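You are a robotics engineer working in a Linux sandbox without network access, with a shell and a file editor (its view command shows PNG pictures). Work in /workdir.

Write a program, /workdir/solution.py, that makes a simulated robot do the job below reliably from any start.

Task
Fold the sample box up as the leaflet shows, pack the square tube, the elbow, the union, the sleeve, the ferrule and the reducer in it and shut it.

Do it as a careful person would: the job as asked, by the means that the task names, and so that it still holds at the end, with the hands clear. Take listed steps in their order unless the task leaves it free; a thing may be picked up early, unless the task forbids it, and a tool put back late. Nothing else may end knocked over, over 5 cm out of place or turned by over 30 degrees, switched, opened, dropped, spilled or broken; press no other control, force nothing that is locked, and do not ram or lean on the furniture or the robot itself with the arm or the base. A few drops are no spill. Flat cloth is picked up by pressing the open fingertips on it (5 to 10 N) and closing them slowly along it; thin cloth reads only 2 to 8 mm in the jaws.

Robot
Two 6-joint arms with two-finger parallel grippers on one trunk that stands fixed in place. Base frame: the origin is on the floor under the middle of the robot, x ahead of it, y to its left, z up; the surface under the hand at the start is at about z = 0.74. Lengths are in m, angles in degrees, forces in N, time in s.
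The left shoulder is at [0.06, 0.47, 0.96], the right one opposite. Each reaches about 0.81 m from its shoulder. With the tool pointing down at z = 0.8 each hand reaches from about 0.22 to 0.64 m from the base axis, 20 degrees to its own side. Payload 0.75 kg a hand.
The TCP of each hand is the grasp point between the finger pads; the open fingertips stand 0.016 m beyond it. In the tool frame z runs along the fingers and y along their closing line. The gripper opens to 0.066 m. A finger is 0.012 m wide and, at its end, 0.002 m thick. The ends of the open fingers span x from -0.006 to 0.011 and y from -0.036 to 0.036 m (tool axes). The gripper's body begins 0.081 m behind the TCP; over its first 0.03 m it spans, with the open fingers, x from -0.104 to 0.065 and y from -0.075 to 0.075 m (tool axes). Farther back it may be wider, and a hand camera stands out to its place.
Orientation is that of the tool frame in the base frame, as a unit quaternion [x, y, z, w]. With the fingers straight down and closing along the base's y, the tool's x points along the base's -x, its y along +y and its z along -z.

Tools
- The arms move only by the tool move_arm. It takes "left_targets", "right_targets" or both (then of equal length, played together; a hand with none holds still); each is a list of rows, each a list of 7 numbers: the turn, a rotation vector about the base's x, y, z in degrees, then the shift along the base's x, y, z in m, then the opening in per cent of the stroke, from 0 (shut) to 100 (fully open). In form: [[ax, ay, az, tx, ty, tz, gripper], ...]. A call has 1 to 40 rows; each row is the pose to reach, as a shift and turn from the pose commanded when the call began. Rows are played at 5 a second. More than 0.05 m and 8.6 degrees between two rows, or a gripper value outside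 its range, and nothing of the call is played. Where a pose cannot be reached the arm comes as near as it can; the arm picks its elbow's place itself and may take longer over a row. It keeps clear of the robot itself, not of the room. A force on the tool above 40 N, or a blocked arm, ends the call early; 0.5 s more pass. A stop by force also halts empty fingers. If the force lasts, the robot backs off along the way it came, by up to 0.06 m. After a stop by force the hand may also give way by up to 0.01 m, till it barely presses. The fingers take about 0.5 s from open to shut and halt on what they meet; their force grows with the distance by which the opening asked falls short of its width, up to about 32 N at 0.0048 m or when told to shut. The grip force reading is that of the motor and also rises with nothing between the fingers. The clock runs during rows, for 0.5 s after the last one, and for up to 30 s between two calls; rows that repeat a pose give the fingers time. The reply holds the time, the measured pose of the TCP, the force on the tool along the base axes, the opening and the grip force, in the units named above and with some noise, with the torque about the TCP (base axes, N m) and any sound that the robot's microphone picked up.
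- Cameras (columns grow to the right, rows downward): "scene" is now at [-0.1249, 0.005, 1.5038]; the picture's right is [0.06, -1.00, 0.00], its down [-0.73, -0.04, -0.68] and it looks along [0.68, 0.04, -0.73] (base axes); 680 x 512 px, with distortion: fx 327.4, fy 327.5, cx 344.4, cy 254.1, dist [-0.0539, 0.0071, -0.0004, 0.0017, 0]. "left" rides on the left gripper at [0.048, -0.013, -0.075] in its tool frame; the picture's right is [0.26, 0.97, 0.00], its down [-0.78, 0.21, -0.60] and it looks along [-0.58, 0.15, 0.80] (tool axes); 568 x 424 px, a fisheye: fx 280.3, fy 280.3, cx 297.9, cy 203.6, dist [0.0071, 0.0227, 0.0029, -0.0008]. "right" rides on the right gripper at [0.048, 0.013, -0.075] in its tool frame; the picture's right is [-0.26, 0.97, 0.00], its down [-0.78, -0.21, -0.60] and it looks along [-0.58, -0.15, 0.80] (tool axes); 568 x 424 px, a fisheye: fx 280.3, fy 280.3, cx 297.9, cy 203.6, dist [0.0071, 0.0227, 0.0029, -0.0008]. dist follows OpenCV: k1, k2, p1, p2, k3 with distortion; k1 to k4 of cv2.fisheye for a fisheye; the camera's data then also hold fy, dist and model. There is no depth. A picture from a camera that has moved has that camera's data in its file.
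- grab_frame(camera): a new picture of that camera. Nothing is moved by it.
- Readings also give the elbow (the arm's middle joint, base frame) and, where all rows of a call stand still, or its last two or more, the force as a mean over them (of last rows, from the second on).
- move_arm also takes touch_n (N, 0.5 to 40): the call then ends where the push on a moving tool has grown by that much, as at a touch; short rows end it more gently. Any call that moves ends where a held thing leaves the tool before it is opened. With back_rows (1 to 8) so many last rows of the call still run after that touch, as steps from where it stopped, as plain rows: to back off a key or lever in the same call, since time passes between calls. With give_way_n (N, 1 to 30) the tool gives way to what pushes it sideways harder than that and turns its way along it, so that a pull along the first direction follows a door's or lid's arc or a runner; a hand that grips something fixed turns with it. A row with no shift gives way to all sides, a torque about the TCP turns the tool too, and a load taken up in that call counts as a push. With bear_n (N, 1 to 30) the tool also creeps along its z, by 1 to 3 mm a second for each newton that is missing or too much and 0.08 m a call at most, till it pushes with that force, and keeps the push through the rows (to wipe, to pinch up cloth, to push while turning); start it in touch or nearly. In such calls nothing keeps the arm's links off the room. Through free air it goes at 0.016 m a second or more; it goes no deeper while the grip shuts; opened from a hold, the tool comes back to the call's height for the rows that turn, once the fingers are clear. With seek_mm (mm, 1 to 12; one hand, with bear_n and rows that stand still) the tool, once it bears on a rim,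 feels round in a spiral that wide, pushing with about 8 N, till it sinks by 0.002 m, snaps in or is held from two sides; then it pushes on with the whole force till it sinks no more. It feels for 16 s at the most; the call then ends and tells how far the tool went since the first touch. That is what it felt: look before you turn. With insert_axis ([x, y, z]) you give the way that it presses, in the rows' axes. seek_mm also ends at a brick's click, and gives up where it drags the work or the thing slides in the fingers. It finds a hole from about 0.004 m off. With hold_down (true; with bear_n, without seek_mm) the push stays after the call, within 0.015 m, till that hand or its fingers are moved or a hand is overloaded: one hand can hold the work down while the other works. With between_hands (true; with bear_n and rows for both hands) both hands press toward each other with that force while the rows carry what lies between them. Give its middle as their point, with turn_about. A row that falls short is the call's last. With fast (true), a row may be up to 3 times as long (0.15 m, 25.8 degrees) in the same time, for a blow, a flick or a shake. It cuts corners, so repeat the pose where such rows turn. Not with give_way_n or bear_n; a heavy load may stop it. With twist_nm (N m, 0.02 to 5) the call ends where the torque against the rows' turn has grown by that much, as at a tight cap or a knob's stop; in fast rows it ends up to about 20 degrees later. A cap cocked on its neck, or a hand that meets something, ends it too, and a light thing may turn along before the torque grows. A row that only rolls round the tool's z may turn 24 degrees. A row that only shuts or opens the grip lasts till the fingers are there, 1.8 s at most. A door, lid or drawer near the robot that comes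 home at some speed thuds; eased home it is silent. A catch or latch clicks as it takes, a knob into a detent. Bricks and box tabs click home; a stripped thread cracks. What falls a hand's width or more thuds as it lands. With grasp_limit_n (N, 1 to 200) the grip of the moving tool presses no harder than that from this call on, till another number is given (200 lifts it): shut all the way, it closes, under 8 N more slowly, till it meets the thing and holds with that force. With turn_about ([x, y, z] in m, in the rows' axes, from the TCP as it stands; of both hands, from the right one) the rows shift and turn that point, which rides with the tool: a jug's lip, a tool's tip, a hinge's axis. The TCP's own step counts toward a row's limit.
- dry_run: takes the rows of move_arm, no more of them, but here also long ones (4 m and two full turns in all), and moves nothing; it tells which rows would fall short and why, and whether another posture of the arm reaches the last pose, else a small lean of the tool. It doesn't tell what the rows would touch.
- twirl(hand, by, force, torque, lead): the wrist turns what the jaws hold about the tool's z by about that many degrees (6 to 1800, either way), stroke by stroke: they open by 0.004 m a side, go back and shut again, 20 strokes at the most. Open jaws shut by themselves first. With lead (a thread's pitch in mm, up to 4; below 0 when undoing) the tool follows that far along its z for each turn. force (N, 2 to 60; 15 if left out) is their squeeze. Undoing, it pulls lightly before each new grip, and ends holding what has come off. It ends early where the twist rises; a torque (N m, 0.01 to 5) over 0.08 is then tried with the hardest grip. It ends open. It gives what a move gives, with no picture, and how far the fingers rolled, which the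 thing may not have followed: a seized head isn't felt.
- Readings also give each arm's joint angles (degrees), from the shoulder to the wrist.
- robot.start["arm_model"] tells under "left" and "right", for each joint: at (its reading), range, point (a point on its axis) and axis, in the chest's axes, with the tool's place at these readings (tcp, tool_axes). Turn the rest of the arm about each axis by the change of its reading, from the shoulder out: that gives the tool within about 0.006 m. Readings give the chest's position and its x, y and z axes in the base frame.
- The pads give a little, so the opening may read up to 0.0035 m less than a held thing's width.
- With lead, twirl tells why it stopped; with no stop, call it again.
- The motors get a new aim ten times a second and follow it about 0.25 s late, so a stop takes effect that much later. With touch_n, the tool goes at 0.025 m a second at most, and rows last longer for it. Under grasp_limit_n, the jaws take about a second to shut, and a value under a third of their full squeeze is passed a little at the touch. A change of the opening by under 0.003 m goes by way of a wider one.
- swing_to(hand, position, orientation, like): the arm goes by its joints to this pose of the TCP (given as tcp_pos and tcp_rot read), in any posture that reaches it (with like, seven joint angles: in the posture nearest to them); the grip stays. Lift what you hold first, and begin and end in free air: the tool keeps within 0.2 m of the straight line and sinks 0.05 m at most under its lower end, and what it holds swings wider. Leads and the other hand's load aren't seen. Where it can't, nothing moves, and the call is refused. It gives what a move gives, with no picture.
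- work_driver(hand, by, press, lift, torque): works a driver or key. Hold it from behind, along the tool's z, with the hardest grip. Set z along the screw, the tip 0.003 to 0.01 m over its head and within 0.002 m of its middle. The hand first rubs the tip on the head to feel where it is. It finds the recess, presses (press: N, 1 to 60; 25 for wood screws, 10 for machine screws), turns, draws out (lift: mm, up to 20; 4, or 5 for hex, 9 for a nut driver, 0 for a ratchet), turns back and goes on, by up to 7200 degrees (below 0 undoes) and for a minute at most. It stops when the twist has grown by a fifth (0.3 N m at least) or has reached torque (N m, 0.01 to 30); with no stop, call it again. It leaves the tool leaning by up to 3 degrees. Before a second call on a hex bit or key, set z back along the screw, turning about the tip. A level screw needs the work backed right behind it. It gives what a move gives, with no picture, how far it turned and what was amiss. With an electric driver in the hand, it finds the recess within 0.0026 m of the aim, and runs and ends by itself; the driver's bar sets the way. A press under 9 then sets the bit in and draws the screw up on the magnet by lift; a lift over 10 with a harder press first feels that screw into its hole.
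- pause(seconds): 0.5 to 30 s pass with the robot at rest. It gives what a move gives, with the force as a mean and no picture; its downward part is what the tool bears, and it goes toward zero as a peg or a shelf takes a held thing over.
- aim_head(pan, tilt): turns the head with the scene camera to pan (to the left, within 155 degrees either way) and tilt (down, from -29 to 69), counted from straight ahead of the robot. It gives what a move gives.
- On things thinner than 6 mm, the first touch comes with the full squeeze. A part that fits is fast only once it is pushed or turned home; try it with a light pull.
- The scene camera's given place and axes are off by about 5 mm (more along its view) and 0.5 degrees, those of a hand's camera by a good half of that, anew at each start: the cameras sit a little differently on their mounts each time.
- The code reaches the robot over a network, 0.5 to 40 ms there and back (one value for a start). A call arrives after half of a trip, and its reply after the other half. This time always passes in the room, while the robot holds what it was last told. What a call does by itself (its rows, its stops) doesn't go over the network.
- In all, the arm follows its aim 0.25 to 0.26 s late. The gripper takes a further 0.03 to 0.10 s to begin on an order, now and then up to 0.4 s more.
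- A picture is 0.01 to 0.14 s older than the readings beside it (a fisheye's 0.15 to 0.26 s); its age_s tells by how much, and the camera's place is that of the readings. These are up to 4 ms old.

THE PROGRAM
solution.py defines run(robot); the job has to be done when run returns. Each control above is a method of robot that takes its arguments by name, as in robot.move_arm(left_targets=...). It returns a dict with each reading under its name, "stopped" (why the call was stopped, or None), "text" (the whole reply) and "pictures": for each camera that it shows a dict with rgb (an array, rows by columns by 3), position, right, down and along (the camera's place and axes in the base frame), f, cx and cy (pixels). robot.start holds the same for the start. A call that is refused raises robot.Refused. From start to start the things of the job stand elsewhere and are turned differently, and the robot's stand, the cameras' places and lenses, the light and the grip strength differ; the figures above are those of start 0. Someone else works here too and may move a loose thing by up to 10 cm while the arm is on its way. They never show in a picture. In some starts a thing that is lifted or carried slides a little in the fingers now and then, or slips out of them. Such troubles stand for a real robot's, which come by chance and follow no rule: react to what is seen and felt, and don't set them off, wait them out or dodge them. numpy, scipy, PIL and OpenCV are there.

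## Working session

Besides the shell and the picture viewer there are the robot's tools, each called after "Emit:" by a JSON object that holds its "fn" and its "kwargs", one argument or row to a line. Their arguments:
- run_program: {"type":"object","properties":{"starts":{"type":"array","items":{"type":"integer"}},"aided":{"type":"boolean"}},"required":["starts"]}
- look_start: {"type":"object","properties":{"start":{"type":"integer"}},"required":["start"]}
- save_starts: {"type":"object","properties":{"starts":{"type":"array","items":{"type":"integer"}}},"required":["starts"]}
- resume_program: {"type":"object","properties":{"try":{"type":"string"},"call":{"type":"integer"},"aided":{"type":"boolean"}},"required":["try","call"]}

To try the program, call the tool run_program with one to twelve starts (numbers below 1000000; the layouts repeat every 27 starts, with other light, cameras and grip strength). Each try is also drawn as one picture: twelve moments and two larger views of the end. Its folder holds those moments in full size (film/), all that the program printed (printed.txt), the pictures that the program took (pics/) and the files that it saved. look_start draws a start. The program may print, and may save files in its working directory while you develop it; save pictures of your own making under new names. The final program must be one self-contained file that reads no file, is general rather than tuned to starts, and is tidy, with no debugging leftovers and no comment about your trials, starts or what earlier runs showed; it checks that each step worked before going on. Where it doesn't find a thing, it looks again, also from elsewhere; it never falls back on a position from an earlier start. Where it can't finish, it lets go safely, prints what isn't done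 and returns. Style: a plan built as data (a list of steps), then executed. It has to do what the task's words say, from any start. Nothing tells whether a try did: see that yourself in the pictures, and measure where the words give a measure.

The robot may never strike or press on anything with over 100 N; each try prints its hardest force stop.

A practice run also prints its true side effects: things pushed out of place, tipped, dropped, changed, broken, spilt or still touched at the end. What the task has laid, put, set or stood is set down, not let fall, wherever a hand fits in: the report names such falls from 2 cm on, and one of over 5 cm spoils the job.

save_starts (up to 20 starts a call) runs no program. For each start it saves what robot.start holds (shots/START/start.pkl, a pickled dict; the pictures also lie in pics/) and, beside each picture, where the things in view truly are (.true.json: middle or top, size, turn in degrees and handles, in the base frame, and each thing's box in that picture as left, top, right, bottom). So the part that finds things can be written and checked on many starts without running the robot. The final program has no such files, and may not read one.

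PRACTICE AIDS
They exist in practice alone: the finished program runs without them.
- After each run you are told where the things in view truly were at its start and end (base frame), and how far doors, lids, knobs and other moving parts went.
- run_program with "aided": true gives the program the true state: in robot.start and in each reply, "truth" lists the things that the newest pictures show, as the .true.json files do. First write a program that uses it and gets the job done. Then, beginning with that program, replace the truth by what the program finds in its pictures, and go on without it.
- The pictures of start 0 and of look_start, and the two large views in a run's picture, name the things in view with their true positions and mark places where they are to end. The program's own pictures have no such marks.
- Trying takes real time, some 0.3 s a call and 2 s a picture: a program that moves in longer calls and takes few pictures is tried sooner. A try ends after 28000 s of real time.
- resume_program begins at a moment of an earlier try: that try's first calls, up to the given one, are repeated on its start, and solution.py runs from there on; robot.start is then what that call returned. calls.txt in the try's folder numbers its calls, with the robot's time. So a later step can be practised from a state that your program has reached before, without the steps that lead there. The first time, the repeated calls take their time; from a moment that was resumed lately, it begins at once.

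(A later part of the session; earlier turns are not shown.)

Emit:
{"fn": "run_program", "kwargs": {
  "starts": [1019,1020,1021,1022,1023,1024,1025,1026,1027,1028,1029,1030]
}}

```text
start 1019: the program ran to its end; ended at 1028 s after 522 calls; force stops 0; side effects: none; picture: runs/095_start1019/film.png
truly, at the start (base frame, m): sample box middle [0.408, 0.06, 0.741], turned 144.0 degrees; square tube middle [0.328, 0.306, 0.75], turned 176.0 degrees; sample box inside top [0.407, 0.06, 0.742], turned 144.0 degrees; elbow middle [0.383, 0.388, 0.752], turned -136.0 degrees; union middle [0.42, 0.3, 0.755], turned -167.0 degrees; sleeve middle [0.496, -0.3, 0.75], turned -47.0 degrees; ferrule middle [0.424, -0.337, 0.751], turned -164.0 degrees; reducer middle [0.382, -0.539, 0.755], turned -154.0 degrees; sample box right side middle [0.304, 0.135, 0.741], turned to 0.0 degrees (shut 90.0, open 0.0); sample box right front ear middle [0.363, 0.217, 0.741], turned to -0.0 degrees (shut 90.0, open 0.0); sample box lid middle [0.291, -0.102, 0.741], turned to -0.0 degrees (shut 90.0, open 0.0); sample box left lid wing middle [0.385, -0.174, 0.741], turned to 0.0 degrees (shut 90.0, open 0.0); sample box lid flap middle [0.236, -0.178, 0.741], turned to 0.0 degrees (shut 90.0, open 0.0); sample box right back ear middle [0.245, 0.053, 0.741], turned to 0.0 degrees (shut 90.0, open 0.0); sample box front wall middle [0.467, 0.143, 0.741], turned to -0.0 degrees (shut 90.0, open 0.0); sample box back wall middle [0.348, -0.022, 0.741], turned to -0.0 degrees (shut 90.0, open 0.0)
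truly, at the end (base frame, m): sample box middle [0.354, -0.007, 0.741], turned 179.0 degrees; sample box inside top [0.354, -0.008, 0.742], turned 179.0 degrees
truly, parts that move: sample box right side turns from 90 (shut) to 0 (open) degrees: 0 at the start, 0 to 160.6 on the way, 89.5 at the end; sample box right front ear turns from 90 (shut) to 0 (open) degrees: -0 at the start, -58.3 to 172 on the way, 89.6 at the end; sample box lid turns from 90 (shut) to 0 (open) degrees: -0 at the start, -0.6 to 93 on the way, 93 at the end; sample box left lid wing turns from 90 (shut) to 0 (open) degrees: 0 at the start, 0 to 172 on the way, 91.9 at the end; sample box lid flap turns from 90 (shut) to 0 (open) degrees: 0 at the start, 0 to 125.6 on the way, 86.9 at the end; sample box right back ear turns from 90 (shut) to 0 (open) degrees: 0 at the start, -69.3 to 171.6 on the way, 89.8 at the end; sample box front wall turns from 90 (shut) to 0 (open) degrees: -0 at the start, -0.1 to 90.5 on the way, 89.5 at the end; sample box back wall turns from 90 (shut) to 0 (open) degrees: -0 at the start, -0.2 to 90.5 on the way, 87.9 at the end

start 1020: the program ran to its end; ended at 982 s after 488 calls; force stops 0; side effects: none; picture: runs/095_start1020/film.png
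truly, at the start (base frame, m): sample box middle [0.443, -0.022, 0.741], turned 175.0 degrees; square tube middle [0.545, 0.484, 0.75], turned -84.0 degrees; sample box inside top [0.443, -0.023, 0.742], turned 175.0 degrees; elbow middle [0.555, 0.383, 0.752], turned -129.0 degrees; union middle [0.582, 0.297, 0.755], turned 116.0 degrees; sleeve middle [0.316, -0.265, 0.752], turned 148.0 degrees; ferrule middle [0.577, -0.495, 0.751], turned -66.0 degrees; reducer middle [0.324, -0.342, 0.756], turned 129.0 degrees; sample box lid middle [0.425, -0.22, 0.741], turned to -0.0 degrees (shut 90.0, open 0.0); sample box back wall middle [0.434, -0.123, 0.741], turned to -0.0 degrees (shut 90.0, open 0.0); sample box right lid wing middle [0.307, -0.214, 0.741], turned to 0.0 degrees (shut 90.0, open 0.0); sample box right back ear middle [0.307, -0.111, 0.741], turned to 0.0 degrees (shut 90.0, open 0.0); sample box inner wall middle [0.457, 0.138, 0.741], turned to -0.0 degrees (shut 90.0, open 0.0); sample box right front ear middle [0.324, 0.091, 0.741], turned to 0.0 degrees (shut 90.0, open 0.0); sample box wall top middle [0.454, 0.109, 0.741], turned to -0.0 degrees (shut 90.0, open 0.0); sample box lid flap middle [0.417, -0.314, 0.741], turned to -0.0 degrees (shut 90.0, open 0.0)
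truly, at the end (base frame, m): sample box middle [0.357, 0.002, 0.741], turned 180.0 degrees; sample box inside top [0.357, 0.001, 0.742], turned 180.0 degrees
truly, parts that move: sample box lid turns from 90 (shut) to 0 (open) degrees: -0 at the start, -0.8 to 93.2 on the way, 93.2 at the end; sample box back wall turns from 90 (shut) to 0 (open) degrees: -0 at the start, -0.2 to 90.4 on the way, 87.9 at the end; sample box right lid wing turns from 90 (shut) to 0 (open) degrees: 0 at the start, 0 to 172 on the way, 91.7 at the end; sample box right back ear turns from 90 (shut) to 0 (open) degrees: 0 at the start, -69.2 to 172 on the way, 89.8 at the end; sample box inner wall turns from 90 (shut) to 0 (open) degrees: -0 at the start, -0 to 106.2 on the way, 83.9 at the end; sample box right front ear turns from 90 (shut) to 0 (open) degrees: 0 at the start, -59.2 to 172 on the way, 89.6 at the end; sample box wall top turns from 90 (shut) to 0 (open) degrees: -0 at the start, -0.2 to 158.6 on the way, 95.3 at the end; sample box lid flap turns from 90 (shut) to 0 (open) degrees: -0 at the start, -0 to 122.9 on the way, 86.7 at the end

start 1021: the program ran to its end; ended at 997 s after 493 calls; force stops 0; side effects: none; picture: runs/095_start1021/film.png
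truly, at the start (base frame, m): sample box middle [0.444, 0.057, 0.741], turned -178.0 degrees; square tube middle [0.313, 0.396, 0.75], turned 170.0 degrees; sample box inside top [0.444, 0.056, 0.742], turned -178.0 degrees; elbow middle [0.49, 0.422, 0.752], turned -121.0 degrees; union middle [0.727, 0.36, 0.755], turned -179.0 degrees; sleeve middle [0.49, -0.477, 0.75], turned -126.0 degrees; ferrule middle [0.632, -0.34, 0.751], turned -51.0 degrees; reducer middle [0.589, -0.238, 0.755], turned 87.0 degrees; sample box wall top middle [0.439, 0.188, 0.741], turned to -0.0 degrees (shut 90.0, open 0.0); sample box right front ear middle [0.313, 0.153, 0.741], turned to -0.0 degrees (shut 90.0, open 0.0); sample box inner wall middle [0.438, 0.217, 0.741], turned to -0.0 degrees (shut 90.0, open 0.0); sample box front wall middle [0.44, 0.159, 0.741], turned to -0.0 degrees (shut 90.0, open 0.0); sample box right side middle [0.316, 0.052, 0.741], turned to 0.0 degrees (shut 90.0, open 0.0); sample box right back ear middle [0.321, -0.049, 0.741], turned to 0.0 degrees (shut 90.0, open 0.0); sample box left front ear middle [0.568, 0.163, 0.741], turned to -0.0 degrees (shut 90.0, open 0.0); sample box right lid wing middle [0.334, -0.151, 0.741], turned to 0.0 degrees (shut 90.0, open 0.0)
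truly, at the end (base frame, m): sample box middle [0.354, 0.0, 0.741], turned -180.0 degrees; sample box inside top [0.354, -0.001, 0.742], turned -180.0 degrees
truly, parts that move: sample box wall top turns from 90 (shut) to 0 (open) degrees: -0 at the start, -0.2 to 158 on the way, 96.8 at the end; sample box right front ear turns from 90 (shut) to 0 (open) degrees: -0 at the start, -59.1 to 170.4 on the way, 89.6 at the end; sample box inner wall turns from 90 (shut) to 0 (open) degrees: -0 at the start, -0 to 105.7 on the way, 82.9 at the end; sample box front wall turns from 90 (shut) to 0 (open) degrees: -0 at the start, -0.2 to 90.5 on the way, 89.5 at the end; sample box right side turns from 90 (shut) to 0 (open) degrees: 0 at the start, 0 to 160.9 on the way, 90 at the end; sample box right back ear turns from 90 (shut) to 0 (open) degrees: 0 at the start, -70 to 172 on the way, 90 at the end; sample box left front ear turns from 90 (shut) to 0 (open) degrees: -0 at the start, -75.8 to 172 on the way, 89.6 at the end; sample box right lid wing turns from 90 (shut) to 0 (open) degrees: 0 at the start, 0 to 172 on the way, 91.6 at the end

start 1022: the program ran to its end; ended at 946 s after 443 calls; force stops 0; side effects: none; picture: runs/095_start1022/film.png
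truly, at the start (base frame, m): sample box middle [0.317, 0.1, 0.741], turned -175.0 degrees; square tube middle [0.269, 0.384, 0.75], turned -106.0 degrees; sample box inside top [0.317, 0.099, 0.742], turned -175.0 degrees; elbow middle [0.438, 0.47, 0.752], turned -101.0 degrees; union middle [0.367, 0.39, 0.755], turned -161.0 degrees; sleeve middle [0.604, -0.307, 0.75], turned -13.0 degrees; ferrule middle [0.312, -0.223, 0.753], turned 122.0 degrees; reducer middle [0.306, -0.398, 0.755], turned 19.0 degrees; sample box left front ear middle [0.437, 0.212, 0.741], turned to -0.0 degrees (shut 90.0, open 0.0); sample box inner wall middle [0.304, 0.26, 0.741], turned to -0.0 degrees (shut 90.0, open 0.0); sample box wall top middle [0.307, 0.231, 0.741], turned to -0.0 degrees (shut 90.0, open 0.0); sample box front wall middle [0.309, 0.202, 0.741], turned to -0.0 degrees (shut 90.0, open 0.0); sample box left side middle [0.445, 0.111, 0.741], turned to -0.0 degrees (shut 90.0, open 0.0); sample box lid middle [0.333, -0.099, 0.741], turned to 0.0 degrees (shut 90.0, open 0.0); sample box back wall middle [0.326, -0.001, 0.741], turned to -0.0 degrees (shut 90.0, open 0.0); sample box left lid wing middle [0.452, -0.093, 0.741], turned to 0.0 degrees (shut 90.0, open 0.0)
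truly, at the end (base frame, m): sample box middle [0.351, -0.003, 0.741], turned 180.0 degrees; sample box inside top [0.351, -0.005, 0.742], turned 180.0 degrees
truly, parts that move: sample box left front ear turns from 90 (shut) to 0 (open) degrees: -0 at the start, -72.4 to 172 on the way, 89.6 at the end; sample box inner wall turns from 90 (shut) to 0 (open) degrees: -0 at the start, -0.3 to 104.1 on the way, 82.5 at the end; sample box wall top turns from 90 (shut) to 0 (open) degrees: -0 at the start, -0.2 to 158.4 on the way, 96.7 at the end; sample box front wall turns from 90 (shut) to 0 (open) degrees: -0 at the start, -0.1 to 90.5 on the way, 89.5 at the end; sample box left side turns from 90 (shut) to 0 (open) degrees: -0 at the start, -0 to 163.7 on the way, 89.8 at the end; sample box lid turns from 90 (shut) to 0 (open) degrees: 0 at the start, -1.3 to 93.3 on the way, 93.3 at the end; sample box back wall turns from 90 (shut) to 0 (open) degrees: -0 at the start, -0.2 to 90.4 on the way, 87.9 at the end; sample box left lid wing turns from 90 (shut) to 0 (open) degrees: 0 at the start, 0 to 172 on the way, 91.7 at the end

start 1023: the program ran to its end; ended at 1008 s after 497 calls; force stops 0; side effects: none; picture: runs/095_start1023/film.png
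truly, at the start (base frame, m): sample box middle [0.38, -0.057, 0.741], turned 1.0 degrees; square tube middle [0.636, 0.389, 0.75], turned -113.0 degrees; sample box inside top [0.38, -0.056, 0.742], turned 1.0 degrees; elbow middle [0.443, 0.312, 0.752], turned -121.0 degrees; union middle [0.59, 0.253, 0.755], turned -59.0 degrees; sleeve middle [0.522, -0.33, 0.75], turned 30.0 degrees; ferrule middle [0.657, -0.275, 0.751], turned -14.0 degrees; reducer middle [0.276, -0.266, 0.755], turned -168.0 degrees; sample box front wall middle [0.382, -0.159, 0.741], turned to -0.0 degrees (shut 90.0, open 0.0); sample box wall top middle [0.382, -0.188, 0.741], turned to -0.0 degrees (shut 90.0, open 0.0); sample box left front ear middle [0.254, -0.16, 0.741], turned to -0.0 degrees (shut 90.0, open 0.0); sample box inner wall middle [0.383, -0.217, 0.741], turned to -0.0 degrees (shut 90.0, open 0.0); sample box lid middle [0.377, 0.143, 0.741], turned to 0.0 degrees (shut 90.0, open 0.0); sample box left side middle [0.252, -0.059, 0.741], turned to -0.0 degrees (shut 90.0, open 0.0); sample box left lid wing middle [0.259, 0.145, 0.741], turned to 0.0 degrees (shut 90.0, open 0.0); sample box back wall middle [0.379, 0.045, 0.741], turned to -0.0 degrees (shut 90.0, open 0.0)
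truly, at the end (base frame, m): sample box middle [0.353, -0.001, 0.741], turned 0.0 degrees; sample box inside top [0.353, 0.0, 0.742], turned 0.0 degrees
truly, parts that move: sample box front wall turns from 90 (shut) to 0 (open) degrees: -0 at the start, -0.1 to 90.5 on the way, 89.5 at the end; sample box wall top turns from 90 (shut) to 0 (open) degrees: -0 at the start, -0.2 to 158.5 on the way, 96.5 at the end; sample box left front ear turns from 90 (shut) to 0 (open) degrees: -0 at the start, -59.1 to 172 on the way, 89.6 at the end; sample box inner wall turns from 90 (shut) to 0 (open) degrees: -0 at the start, -0.1 to 108 on the way, 82.7 at the end; sample box lid turns from 90 (shut) to 0 (open) degrees: 0 at the start, -0.8 to 93.5 on the way, 93.5 at the end; sample box left side turns from 90 (shut) to 0 (open) degrees: -0 at the start, -0 to 161 on the way, 90.4 at the end; sample box left lid wing turns from 90 (shut) to 0 (open) degrees: 0 at the start, 0 to 172 on the way, 91.8 at the end; sample box back wall turns from 90 (shut) to 0 (open) degrees: -0 at the start, -0.3 to 90.5 on the way, 87.9 at the end

start 1024: the program ran to its end; ended at 974 s after 482 calls; force stops 0; side effects: none; picture: runs/095_start1024/film.png
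truly, at the start (base frame, m): sample box middle [0.46, 0.081, 0.741], turned 173.0 degrees; square tube middle [0.299, 0.3, 0.75], turned 161.0 degrees; sample box inside top [0.46, 0.08, 0.742], turned 173.0 degrees; elbow middle [0.465, 0.382, 0.752], turned -145.0 degrees; union middle [0.581, 0.359, 0.755], turned 17.0 degrees; sleeve middle [0.36, -0.311, 0.75], turned -22.0 degrees; ferrule middle [0.707, -0.209, 0.751], turned -86.0 degrees; reducer middle [0.733, -0.409, 0.755], turned -156.0 degrees; sample box right side middle [0.333, 0.096, 0.741], turned to 0.0 degrees (shut 90.0, open 0.0); sample box right front ear middle [0.345, 0.197, 0.741], turned to -0.0 degrees (shut 90.0, open 0.0); sample box right back ear middle [0.321, -0.005, 0.741], turned to 0.0 degrees (shut 90.0, open 0.0); sample box front wall middle [0.472, 0.182, 0.741], turned to -0.0 degrees (shut 90.0, open 0.0); sample box wall top middle [0.475, 0.211, 0.741], turned to -0.0 degrees (shut 90.0, open 0.0); sample box inner wall middle [0.479, 0.24, 0.741], turned to -0.0 degrees (shut 90.0, open 0.0); sample box back wall middle [0.448, -0.02, 0.741], turned to -0.0 degrees (shut 90.0, open 0.0); sample box right lid wing middle [0.319, -0.107, 0.741], turned to 0.0 degrees (shut 90.0, open 0.0)
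truly, at the end (base frame, m): sample box middle [0.348, 0.002, 0.741], turned -180.0 degrees; sample box inside top [0.348, 0.001, 0.742], turned -180.0 degrees
truly, parts that move: sample box right side turns from 90 (shut) to 0 (open) degrees: 0 at the start, 0 to 160.8 on the way, 89.7 at the end; sample box right front ear turns from 90 (shut) to 0 (open) degrees: -0 at the start, -58.4 to 172 on the way, 89.6 at the end; sample box right back ear turns from 90 (shut) to 0 (open) degrees: 0 at the start, -70 to 171.3 on the way, 89.5 at the end; sample box front wall turns from 90 (shut) to 0 (open) degrees: -0 at the start, -0.1 to 90.5 on the way, 89.5 at the end; sample box wall top turns from 90 (shut) to 0 (open) degrees: -0 at the start, -0.2 to 158.3 on the way, 95.5 at the end; sample box inner wall turns from 90 (shut) to 0 (open) degrees: -0 at the start, -0 to 106.3 on the way, 83.7 at the end; sample box back wall turns from 90 (shut) to 0 (open) degrees: -0 at the start, -1 to 90.5 on the way, 87.8 at the end; sample box right lid wing turns from 90 (shut) to 0 (open) degrees: 0 at the start, 0 to 172 on the way, 91.5 at the end

start 1025: the program ran to its end; ended at 937 s after 459 calls; force stops 0; side effects: none; picture: runs/095_start1025/film.png
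truly, at the start (base frame, m): sample box middle [0.439, -0.064, 0.741], turned 173.0 degrees; square tube middle [0.371, 0.415, 0.75], turned -145.0 degrees; sample box inside top [0.439, -0.065, 0.742], turned 173.0 degrees; elbow middle [0.419, 0.255, 0.752], turned -100.0 degrees; union middle [0.332, 0.186, 0.755], turned -42.0 degrees; sleeve middle [0.486, -0.471, 0.75], turned -96.0 degrees; ferrule middle [0.294, -0.448, 0.751], turned 114.0 degrees; reducer middle [0.406, -0.43, 0.755], turned 156.0 degrees; sample box right front ear middle [0.325, 0.053, 0.741], turned to -0.0 degrees (shut 90.0, open 0.0); sample box right lid wing middle [0.295, -0.25, 0.741], turned to 0.0 degrees (shut 90.0, open 0.0); sample box lid middle [0.413, -0.262, 0.741], turned to 0.0 degrees (shut 90.0, open 0.0); sample box right side middle [0.312, -0.047, 0.741], turned to 0.0 degrees (shut 90.0, open 0.0); sample box right back ear middle [0.299, -0.148, 0.741], turned to 0.0 degrees (shut 90.0, open 0.0); sample box back wall middle [0.426, -0.165, 0.741], turned to -0.0 degrees (shut 90.0, open 0.0); sample box lid flap middle [0.401, -0.355, 0.741], turned to -0.0 degrees (shut 90.0, open 0.0); sample box wall top middle [0.456, 0.066, 0.741], turned to -0.0 degrees (shut 90.0, open 0.0)
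truly, at the end (base frame, m): sample box middle [0.356, -0.002, 0.741], turned 180.0 degrees; sample box inside top [0.356, -0.003, 0.742], turned 180.0 degrees
truly, parts that move: sample box right front ear turns from 90 (shut) to 0 (open) degrees: -0 at the start, -58 to 171.9 on the way, 89.6 at the end; sample box right lid wing turns from 90 (shut) to 0 (open) degrees: 0 at the start, 0 to 172 on the way, 91.6 at the end; sample box lid turns from 90 (shut) to 0 (open) degrees: 0 at the start, -0.8 to 94.2 on the way, 94.2 at the end; sample box right side turns from 90 (shut) to 0 (open) degrees: 0 at the start, 0 to 160.6 on the way, 89.8 at the end; sample box right back ear turns from 90 (shut) to 0 (open) degrees: 0 at the start, -69 to 172 on the way, 89.5 at the end; sample box back wall turns from 90 (shut) to 0 (open) degrees: -0 at the start, -0.3 to 90.5 on the way, 87.9 at the end; sample box lid flap turns from 90 (shut) to 0 (open) degrees: -0 at the start, -0 to 121.9 on the way, 84.9 at the end; sample box wall top turns from 90 (shut) to 0 (open) degrees: -0 at the start, -0.2 to 158.3 on the way, 96.8 at the end

start 1026: the program ran to its end; ended at 489 s after 269 calls; force stops 0; side effects: none; picture: runs/095_start1026/film.png
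truly, at the start (base frame, m): sample box middle [0.427, -0.007, 0.741], turned 45.0 degrees; square tube middle [0.364, 0.471, 0.75], turned 99.0 degrees; sample box inside top [0.426, -0.006, 0.742], turned 45.0 degrees; elbow middle [0.533, 0.265, 0.752], turned -130.0 degrees; union middle [0.372, 0.302, 0.755], turned 70.0 degrees; sleeve middle [0.295, -0.196, 0.75], turned 131.0 degrees; ferrule middle [0.484, -0.36, 0.751], turned -45.0 degrees; reducer middle [0.404, -0.33, 0.755], turned 157.0 degrees; sample box right lid wing middle [0.367, 0.221, 0.741], turned to 0.0 degrees (shut 90.0, open 0.0); sample box right back ear middle [0.446, 0.155, 0.741], turned to 0.0 degrees (shut 90.0, open 0.0); sample box lid middle [0.286, 0.134, 0.741], turned to -0.0 degrees (shut 90.0, open 0.0); sample box left front ear middle [0.408, -0.169, 0.741], turned to -0.0 degrees (shut 90.0, open 0.0); sample box back wall middle [0.355, 0.065, 0.741], turned to -0.0 degrees (shut 90.0, open 0.0); sample box left side middle [0.336, -0.098, 0.741], turned to 0.0 degrees (shut 90.0, open 0.0); sample box lid flap middle [0.219, 0.201, 0.741], turned to 0.0 degrees (shut 90.0, open 0.0); sample box right side middle [0.518, 0.083, 0.741], turned to -0.0 degrees (shut 90.0, open 0.0)
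truly, at the end (base frame, m): sample box middle [0.454, -0.038, 0.741], turned 7.0 degrees; square tube middle [0.364, 0.471, 0.75], turned 99.0 degrees; sample box inside top [0.453, -0.037, 0.742], turned 7.0 degrees; elbow middle [0.591, 0.396, 0.752], turned -105.0 degrees; union middle [0.384, 0.372, 0.755], turned 179.0 degrees; sleeve middle [0.308, -0.449, 0.75], turned 86.0 degrees; ferrule middle [0.484, -0.36, 0.751], turned -45.0 degrees; reducer middle [0.366, -0.35, 0.755], turned 172.0 degrees; sample box lid flap middle [0.419, 0.254, 0.741], turned to 0.5 degrees (shut 90.0, open 0.0); sample box inner wall middle [0.472, -0.194, 0.762], turned to 0.1 degrees (shut 90.0, open 0.0); sample box left lid wing middle [0.312, 0.15, 0.741], turned to 0.5 degrees (shut 90.0, open 0.0)
truly, parts that move: sample box right lid wing turns from 90 (shut) to 0 (open) degrees: 0 at the start, 0 to 0.7 on the way, 0.7 at the end; sample box right back ear turns from 90 (shut) to 0 (open) degrees: 0 at the start, -80.1 to 168.6 on the way, 93.5 at the end; sample box lid turns from 90 (shut) to 0 (open) degrees: -0 at the start, -0.2 to 0.1 on the way, -0.2 at the end; sample box left front ear turns from 90 (shut) to 0 (open) degrees: -0 at the start, -59.9 to 171.5 on the way, 89.7 at the end; sample box back wall turns from 90 (shut) to 0 (open) degrees: -0 at the start, -0.2 to 0.2 on the way, 0.1 at the end; sample box left side turns from 90 (shut) to 0 (open) degrees: 0 at the start, 0 to 161 on the way, 86.2 at the end; sample box lid flap turns from 90 (shut) to 0 (open) degrees: 0 at the start, 0 to 0.5 on the way, 0.5 at the end; sample box right side turns from 90 (shut) to 0 (open) degrees: -0 at the start, -0 to 163.9 on the way, 82.4 at the end
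fold the far back ear in: stopped in row 22 (left hand): the held thing left the tool; the commanded pose is now the measured one
fold the far back ear in: it found no way there; nothing moved
bend the inner wall up: the left hand cannot reach [ 0.413 -0.136  0.759]
bend the inner wall up: the left hand cannot reach [ 0.427 -0.136  0.773]
bend the inner wall up: the left hand cannot reach [ 0.441 -0.138  0.773]
bend the inner wall up: the left hand cannot reach [ 0.451 -0.138  0.773]
Not done: bend the inner wall up; crease the inner wall; roll the front wall over the ears; stand the far wing up; stand the near wing up; crease the lid's flap; stand the back wall up; find the parts again; pack the square tube; pack the elbow; pack the union; pack the sleeve; pack the ferrule; pack the reducer; shut the lid

start 1027: the program ran to its end; ended at 979 s after 481 calls; force stops 0; side effects: none; picture: runs/095_start1027/film.png
truly, at the start (base frame, m): sample box middle [0.44, 0.083, 0.741], turned 152.0 degrees; square tube middle [0.676, 0.375, 0.75], turned 108.0 degrees; sample box inside top [0.439, 0.082, 0.742], turned 152.0 degrees; elbow middle [0.335, 0.414, 0.752], turned -100.0 degrees; union middle [0.562, 0.482, 0.755], turned 177.0 degrees; sleeve middle [0.266, -0.405, 0.75], turned 170.0 degrees; ferrule middle [0.557, -0.271, 0.751], turned 167.0 degrees; reducer middle [0.464, -0.294, 0.755], turned 86.0 degrees; sample box right front ear middle [0.374, 0.232, 0.741], turned to -0.0 degrees (shut 90.0, open 0.0); sample box right side middle [0.326, 0.142, 0.741], turned to 0.0 degrees (shut 90.0, open 0.0); sample box lid middle [0.347, -0.094, 0.741], turned to 0.0 degrees (shut 90.0, open 0.0); sample box back wall middle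 [0.393, -0.007, 0.741], turned to -0.0 degrees (shut 90.0, open 0.0); sample box front wall middle [0.487, 0.173, 0.741], turned to -0.0 degrees (shut 90.0, open 0.0); sample box wall top middle [0.501, 0.199, 0.741], turned to -0.0 degrees (shut 90.0, open 0.0); sample box right lid wing middle [0.241, -0.042, 0.741], turned to 0.0 degrees (shut 90.0, open 0.0); sample box lid flap middle [0.304, -0.177, 0.741], turned to -0.0 degrees (shut 90.0, open 0.0)
truly, at the end (base frame, m): sample box middle [0.345, -0.002, 0.741], turned -180.0 degrees; sample box inside top [0.345, -0.003, 0.742], turned -180.0 degrees
truly, parts that move: sample box right front ear turns from 90 (shut) to 0 (open) degrees: -0 at the start, -58.2 to 171.4 on the way, 89.6 at the end; sample box right side turns from 90 (shut) to 0 (open) degrees: 0 at the start, 0 to 160.6 on the way, 89.8 at the end; sample box lid turns from 90 (shut) to 0 (open) degrees: 0 at the start, -1 to 93 on the way, 93 at the end; sample box back wall turns from 90 (shut) to 0 (open) degrees: -0 at the start, -0.2 to 90.5 on the way, 87.9 at the end; sample box front wall turns from 90 (shut) to 0 (open) degrees: -0 at the start, -0.1 to 90.5 on the way, 89.6 at the end; sample box wall top turns from 90 (shut) to 0 (open) degrees: -0 at the start, -0.1 to 158 on the way, 96.8 at the end; sample box right lid wing turns from 90 (shut) to 0 (open) degrees: 0 at the start, 0 to 172 on the way, 91.8 at the end; sample box lid flap turns from 90 (shut) to 0 (open) degrees: -0 at the start, -0 to 123.2 on the way, 85.8 at the end

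start 1028: the program ran to its end; ended at 1034 s after 498 calls; force stops 1, the hardest at 40 N; side effects: none; picture: runs/095_start1028/film.png
truly, at the start (base frame, m): sample box middle [0.426, 0.021, 0.741], turned 173.0 degrees; square tube middle [0.651, 0.369, 0.75], turned -138.0 degrees; sample box inside top [0.426, 0.02, 0.742], turned 173.0 degrees; elbow middle [0.546, 0.326, 0.752], turned -113.0 degrees; union middle [0.682, 0.211, 0.755], turned 12.0 degrees; sleeve middle [0.641, -0.43, 0.75], turned -112.0 degrees; ferrule middle [0.501, -0.42, 0.751], turned 22.0 degrees; reducer middle [0.627, -0.342, 0.755], turned -126.0 degrees; sample box right front ear middle [0.311, 0.138, 0.741], turned to -0.0 degrees (shut 90.0, open 0.0); sample box right side middle [0.299, 0.037, 0.741], turned to -0.0 degrees (shut 90.0, open 0.0); sample box front wall middle [0.438, 0.123, 0.741], turned to -0.0 degrees (shut 90.0, open 0.0); sample box wall top middle [0.442, 0.152, 0.741], turned to -0.0 degrees (shut 90.0, open 0.0); sample box right lid wing middle [0.284, -0.166, 0.741], turned to 0.0 degrees (shut 90.0, open 0.0); sample box inner wall middle [0.445, 0.18, 0.741], turned to -0.0 degrees (shut 90.0, open 0.0); sample box lid middle [0.402, -0.177, 0.741], turned to -0.0 degrees (shut 90.0, open 0.0); sample box right back ear middle [0.287, -0.064, 0.741], turned to 0.0 degrees (shut 90.0, open 0.0)
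truly, at the end (base frame, m): sample box middle [0.36, 0.002, 0.741], turned -180.0 degrees; sample box inside top [0.36, 0.001, 0.742], turned -180.0 degrees
truly, parts that move: sample box right front ear turns from 90 (shut) to 0 (open) degrees: -0 at the start, -57.3 to 170.6 on the way, 89.6 at the end; sample box right side turns from 90 (shut) to 0 (open) degrees: -0 at the start, -0 to 160.4 on the way, 89.7 at the end; sample box front wall turns from 90 (shut) to 0 (open) degrees: -0 at the start, -0.1 to 90.5 on the way, 89.5 at the end; sample box wall top turns from 90 (shut) to 0 (open) degrees: -0 at the start, -0.2 to 158.5 on the way, 96.2 at the end; sample box right lid wing turns from 90 (shut) to 0 (open) degrees: 0 at the start, 0 to 172 on the way, 91.6 at the end; sample box inner wall turns from 90 (shut) to 0 (open) degrees: -0 at the start, -0 to 108.9 on the way, 83.1 at the end; sample box lid turns from 90 (shut) to 0 (open) degrees: -0 at the start, -1.4 to 92.8 on the way, 92.8 at the end; sample box right back ear turns from 90 (shut) to 0 (open) degrees: 0 at the start, -68.6 to 171 on the way, 89.8 at the end
stand the near side wall up: stopped in row 6 (left hand): the force on the tool passed its limit at 40 N (the readings are from after the stop); the commanded pose is now the measured one
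pack the square tube: the square tube is not in the fingers

start 1029: the program ran to its end; ended at 1018 s after 508 calls; force stops 0; side effects: none; picture: runs/095_start1029/film.png
truly, at the start (base frame, m): sample box middle [0.443, 0.098, 0.741], turned 11.0 degrees; square tube middle [0.651, 0.382, 0.75], turned 151.0 degrees; sample box inside top [0.443, 0.099, 0.742], turned 11.0 degrees; elbow middle [0.448, 0.454, 0.752], turned -78.0 degrees; union middle [0.348, 0.52, 0.755], turned 55.0 degrees; sleeve middle [0.277, -0.285, 0.75], turned -152.0 degrees; ferrule middle [0.446, -0.407, 0.751], turned -154.0 degrees; reducer middle [0.372, -0.261, 0.755], turned -138.0 degrees; sample box lid middle [0.405, 0.294, 0.741], turned to 0.0 degrees (shut 90.0, open 0.0); sample box lid flap middle [0.387, 0.386, 0.741], turned to -0.0 degrees (shut 90.0, open 0.0); sample box back wall middle [0.424, 0.198, 0.741], turned to -0.0 degrees (shut 90.0, open 0.0); sample box right lid wing middle [0.521, 0.32, 0.741], turned to 0.0 degrees (shut 90.0, open 0.0); sample box left lid wing middle [0.288, 0.275, 0.741], turned to 0.0 degrees (shut 90.0, open 0.0); sample box right back ear middle [0.549, 0.221, 0.741], turned to 0.0 degrees (shut 90.0, open 0.0); sample box left back ear middle [0.298, 0.173, 0.741], turned to 0.0 degrees (shut 90.0, open 0.0); sample box left front ear middle [0.337, -0.026, 0.741], turned to -0.0 degrees (shut 90.0, open 0.0)
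truly, at the end (base frame, m): sample box middle [0.358, -0.004, 0.741], turned 0.0 degrees; sample box inside top [0.358, -0.003, 0.742], turned 0.0 degrees
truly, parts that move: sample box lid turns from 90 (shut) to 0 (open) degrees: 0 at the start, -0.8 to 92.9 on the way, 92.9 at the end; sample box lid flap turns from 90 (shut) to 0 (open) degrees: -0 at the start, -0 to 123.7 on the way, 86.6 at the end; sample box back wall turns from 90 (shut) to 0 (open) degrees: -0 at the start, -1.1 to 90.5 on the way, 88 at the end; sample box right lid wing turns from 90 (shut) to 0 (open) degrees: 0 at the start, 0 to 172 on the way, 91.3 at the end; sample box left lid wing turns from 90 (shut) to 0 (open) degrees: 0 at the start, 0 to 172 on the way, 91.9 at the end; sample box right back ear turns from 90 (shut) to 0 (open) degrees: 0 at the start, -80.6 to 172 on the way, 91.2 at the end; sample box left back ear turns from 90 (shut) to 0 (open) degrees: 0 at the start, -70.5 to 172 on the way, 90.1 at the end; sample box left front ear turns from 90 (shut) to 0 (open) degrees: -0 at the start, -60.3 to 172 on the way, 89.6 at the end

start 1030: the program ran to its end; ended at 1014 s after 501 calls; force stops 0; side effects: none; picture: runs/095_start1030/film.png
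truly, at the start (base frame, m): sample box middle [0.388, -0.127, 0.741], turned -18.0 degrees; square tube middle [0.321, 0.377, 0.75], turned -11.0 degrees; sample box inside top [0.388, -0.126, 0.742], turned -18.0 degrees; elbow middle [0.501, 0.41, 0.752], turned -137.0 degrees; union middle [0.388, 0.264, 0.755], turned 91.0 degrees; sleeve middle [0.706, -0.376, 0.75], turned 7.0 degrees; ferrule middle [0.629, -0.284, 0.751], turned -80.0 degrees; reducer middle [0.386, -0.457, 0.755], turned -156.0 degrees; sample box left lid wing middle [0.34, 0.103, 0.741], turned to 0.0 degrees (shut 90.0, open 0.0); sample box left back ear middle [0.299, 0.009, 0.741], turned to 0.0 degrees (shut 90.0, open 0.0); sample box lid middle [0.451, 0.062, 0.741], turned to 0.0 degrees (shut 90.0, open 0.0); sample box lid flap middle [0.481, 0.151, 0.741], turned to -0.0 degrees (shut 90.0, open 0.0); sample box back wall middle [0.42, -0.031, 0.741], turned to -0.0 degrees (shut 90.0, open 0.0); sample box left side middle [0.266, -0.087, 0.741], turned to -0.0 degrees (shut 90.0, open 0.0); sample box right lid wing middle [0.564, 0.028, 0.741], turned to 0.0 degrees (shut 90.0, open 0.0); sample box right back ear middle [0.541, -0.072, 0.741], turned to 0.0 degrees (shut 90.0, open 0.0)
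truly, at the end (base frame, m): sample box middle [0.346, 0.007, 0.741], turned -1.0 degrees; sample box inside top [0.346, 0.008, 0.742], turned -1.0 degrees
truly, parts that move: sample box left lid wing turns from 90 (shut) to 0 (open) degrees: 0 at the start, 0 to 172 on the way, 91.4 at the end; sample box left back ear turns from 90 (shut) to 0 (open) degrees: 0 at the start, -68.9 to 171.8 on the way, 89.5 at the end; sample box lid turns from 90 (shut) to 0 (open) degrees: 0 at the start, -0.9 to 93.3 on the way, 93.3 at the end; sample box lid flap turns from 90 (shut) to 0 (open) degrees: -0 at the start, -0 to 123.5 on the way, 86.1 at the end; sample box back wall turns from 90 (shut) to 0 (open) degrees: -0 at the start, -0.2 to 90.5 on the way, 87.8 at the end; sample box left side turns from 90 (shut) to 0 (open) degrees: -0 at the start, -0 to 160.5 on the way, 89.8 at the end; sample box right lid wing turns from 90 (shut) to 0 (open) degrees: 0 at the start, 0 to 172 on the way, 91.5 at the end; sample box right back ear turns from 90 (shut) to 0 (open) degrees: 0 at the start, -80.5 to 172 on the way, 89.6 at the end
```

```bash
cd /workdir; cmp solution.py keep/solution_095.py && echo same; sed -n '190,270p' runs/095_start1026/calls.txt | awk '{printf "%s:%s:%s  ", $1,$2,substr($4,1,4)}'; ls runs/095_start1026/film runs/095_start1026/pics | head -40
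```

```text
same
190:330.5:move  191:332.5:move  192:334.0:move  193:337.5:move  194:337.5:grab  195:337.6:grab  196:337.6:grab  197:341.6:move  198:343.8:move  199:346.4:move  200:351.2:move  201:353.1:move  202:354.7:move  203:357.9:move  204:357.9:grab  205:358.0:grab  206:358.0:grab  207:362.2:move  208:364.2:move  209:367.4:move  210:372.2:move  211:373.8:move  212:375.4:move  213:376.9:move  214:377.7:swin  215:379.5:move  216:380.6:move  217:381.4:swin  218:385.4:move  219:385.4:grab  220:385.4:grab  221:385.5:grab  222:389.6:move  223:391.9:move  224:394.5:move  225:399.3:move  226:401.3:move  227:402.8:move  228:406.1:move  229:406.1:grab  230:406.2:grab  231:406.2:grab  232:410.2:move  233:412.4:move  234:415.9:move  235:417.2:move  236:419.6:move  237:420.7:move  238:423.1:move  239:425.4:move  240:426.9:move  241:431.2:move  242:431.3:grab  243:431.3:grab  244:431.4:grab  245:436.2:move  246:438.1:move  247:442.2:move  248:443.7:move  249:449.3:move  250:449.3:grab  251:449.4:grab  252:449.4:grab  253:454.8:move  254:456.7:move  255:461.1:move  256:461.1:grab  257:461.1:grab  258:461.2:grab  259:467.1:move  260:469.0:move  261:473.4:move  262:473.4:grab  263:473.5:grab  264:473.5:grab  265:479.2:move  266:481.2:move  267:488.6:move  runs/095_start1026/film:
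00_0s.png
01_35s.png
02_72s.png
03_97s.png
04_131s.png
05_166s.png
06_228s.png
07_303s.png
08_377s.png
09_406s.png
10_449s.png
11_489s.png

runs/095_start1026/pics:
000_left.json
000_left.png
000_right.json
000_right.png
000_scene.json
000_scene.png
004_scene.json
004_scene.png
006_left.json
006_left.png
007_right.json
007_right.png
010_left.json
010_left.png
011_right.json
011_right.png
013_left.json
013_left.png
014_right.json
014_right.png
016_left.json
016_left.png
017_right.json
017_right.png
020_left.json
```

View /workdir/runs/095_start1026/film.png

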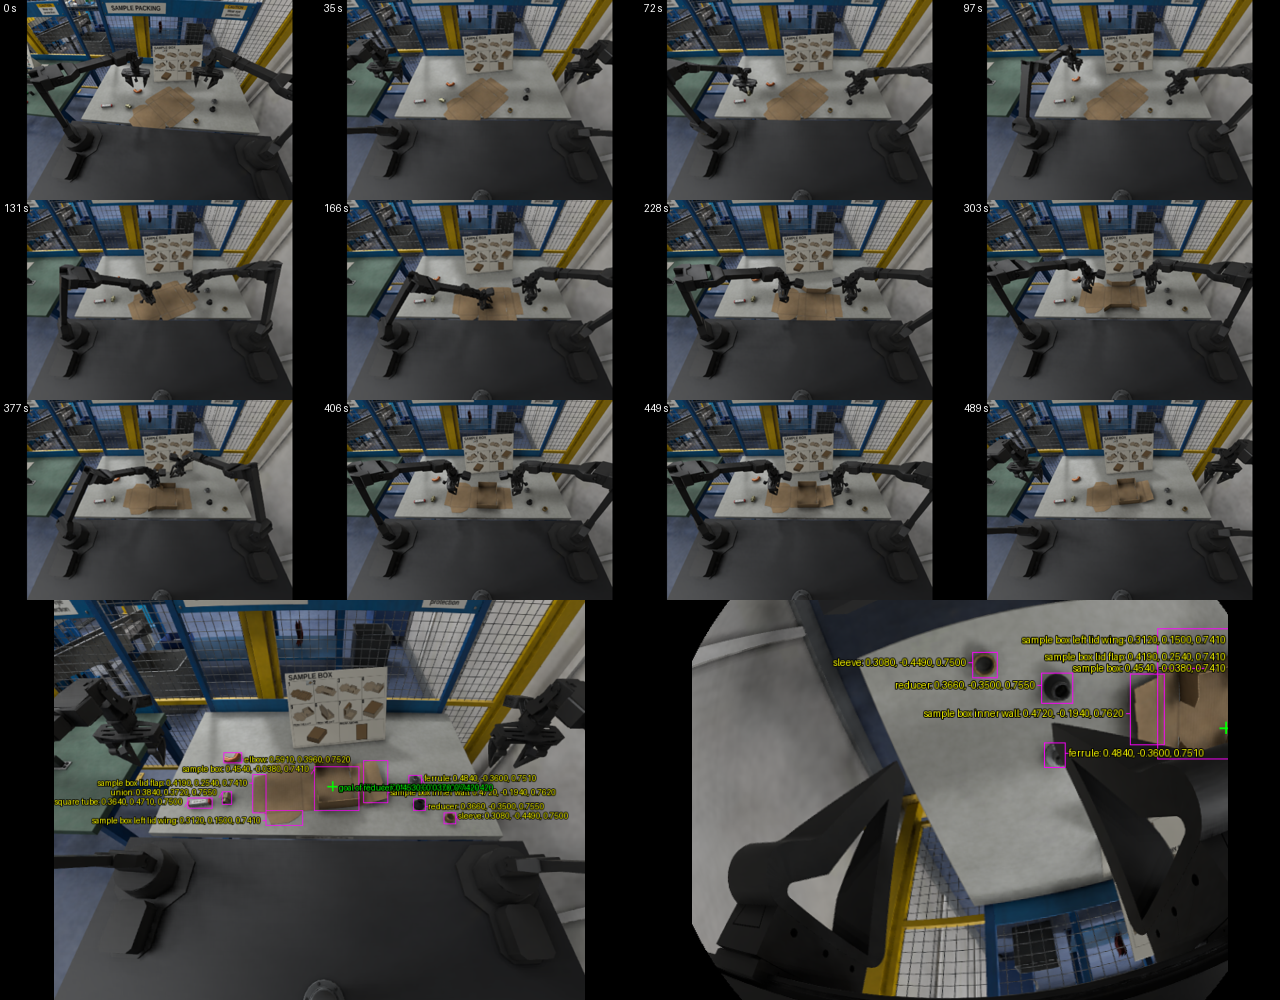

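View /workdir/runs/095_start1028/film.png

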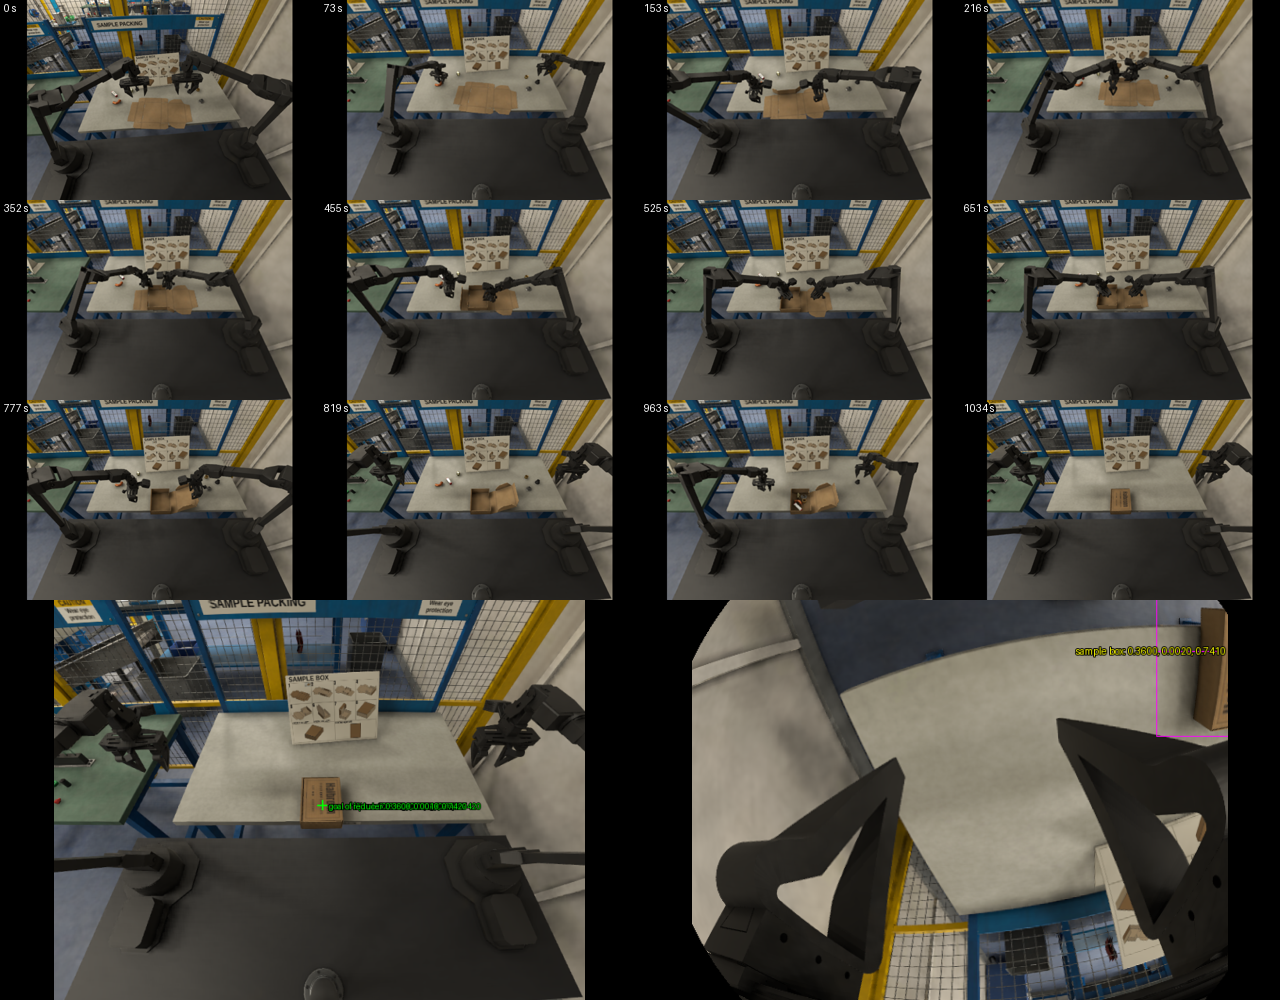

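```bash
cd /workdir && cmp solution.py keep/solution_095.py && wc -l src/*.py && cat src/y_plan.py src/z_run.py
```

```text
   163 src/a_geom.py
   184 src/b_arm.py
   219 src/c_box.py
   153 src/d_rig.py
    52 src/e_calib.py
   213 src/f_parts.py
    68 src/f_track.py
   557 src/g_job.py
   194 src/h_pack.py
    71 src/y_plan.py
    10 src/z_run.py
  1884 total


# ---------------------------------------------------------------- the plan

class Step:
    """One step of the plan: the action with its arguments, where the box has to lie for it, and how it leaves the creases.

    The sum of the first few folds (checked tells how many) has to show in the pictures to within slack degrees. Panels
    that come in pairs are on the side that the action's first argument gives.
    """

    def __init__(self, title, action, *arguments, place=None, folds=(), checked=1, slack=15):
        self.title, self.action, self.arguments, self.place = title, action, arguments, place
        self.folds, self.checked, self.slack = dict(folds), checked, slack

    def made(self, job):
        """Measures the creases and tells whether they are as this step should leave them."""
        folds = {job.named(name, *self.arguments[:1] or [0]): angle for name, angle in self.folds.items()}
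        job.track(folds)
        return abs(sum(job.box.angles[name] - folds[name] for name in list(folds)[:self.checked])) < self.slack

    def attempt(self, job, again):
        if again and job.box:
            job.let_go()
            job.stand_by(job.front, job.rear)
            if self.folds and self.made(job):
                return
            if not self.folds:
                job.track()
                job.survey()
        if self.place:
            job.slide(*self.place)
        self.action(job, *self.arguments)
        if self.folds and not self.made(job):
            raise Trouble("the fold is not as it should be")


SIDE = {"side": 88, "front ear": -30, "back ear": -30}
PLAN = [
    Step("measure the flat box", Job.calibrate),
    Step("find the parts", Packer.survey),
    Step("make room for folding", Packer.clear),
    Step("stand the far side wall up", Job.fold_side, FAR, place=(0.367, 0.1), folds=SIDE),
    Step("stand the near side wall up", Job.fold_side, NEAR, place=(0.413, 0, 0.176, -0.055), folds=SIDE),
    Step("fold the far front ear in", Job.fold_ear, FAR, FRONT, place=(0.405, 0.02), folds={"front ear": 90}, slack=20),
    Step("fold the near front ear in", Job.fold_ear, NEAR, FRONT, folds={"front ear": 90}, slack=20),
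    Step("fold the far back ear in", Job.fold_ear, FAR, BACK, folds={"back ear": 90}, slack=20),
    Step("fold the near back ear in", Job.fold_ear, NEAR, BACK, folds={"back ear": 90}, slack=20),
    Step("bend the inner wall up", Job.start_inner, folds={"top": 55, "front": 6}, slack=25),
    Step("crease the inner wall", Job.crease_inner, folds={"top": 85}, slack=17),
    Step("roll the front wall over the ears", Job.roll_front, folds={"front": 90, "top": 90, "inner": 90}, slack=8),
    Step("stand the far wing up", Job.fold_wing, FAR, place=(0.38, 0.075), folds={"wing": 94}),
    Step("stand the near wing up", Job.fold_wing, NEAR, place=(0.402, 0.1, 0.168, 0.234), folds={"wing": 94}),
    Step("crease the lid's flap", Job.fold_flap, place=(0.41, 0.1, 0, 0.228), folds={"flap": 58}, slack=20),
    Step("stand the back wall up", Job.raise_back, place=(0.35, 0, 0.07), folds={"back": 30, "lid": 4}, checked=2),
    Step("find the parts again", Packer.survey),
    *(Step(f"pack the {name}", Packer.pack, name) for name in KINDS),
    Step("shut the lid", Job.shut_lid, folds={"back": 90, "lid": 90, "flap": 88}, checked=2, slack=6),
]
TRIES = 4


def carry_out(job, step):
    """Tells whether a step was done within some tries."""
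    for attempt in range(TRIES):
        try:
            step.attempt(job, again=attempt > 0)
            return True
        except (Trouble, job.rig.robot.Refused) as trouble:
            print(f"{step.title}: {trouble}")
    return False


def run(robot):
    job = Packer(robot)
    for index, step in enumerate(PLAN):
        if not carry_out(job, step):
            print("Not done:", "; ".join(step.title for step in PLAN[index:]))
            break
    carry_out(job, Step("let go", Packer.let_go))
    carry_out(job, Step("take the hands away", Job.park))
```

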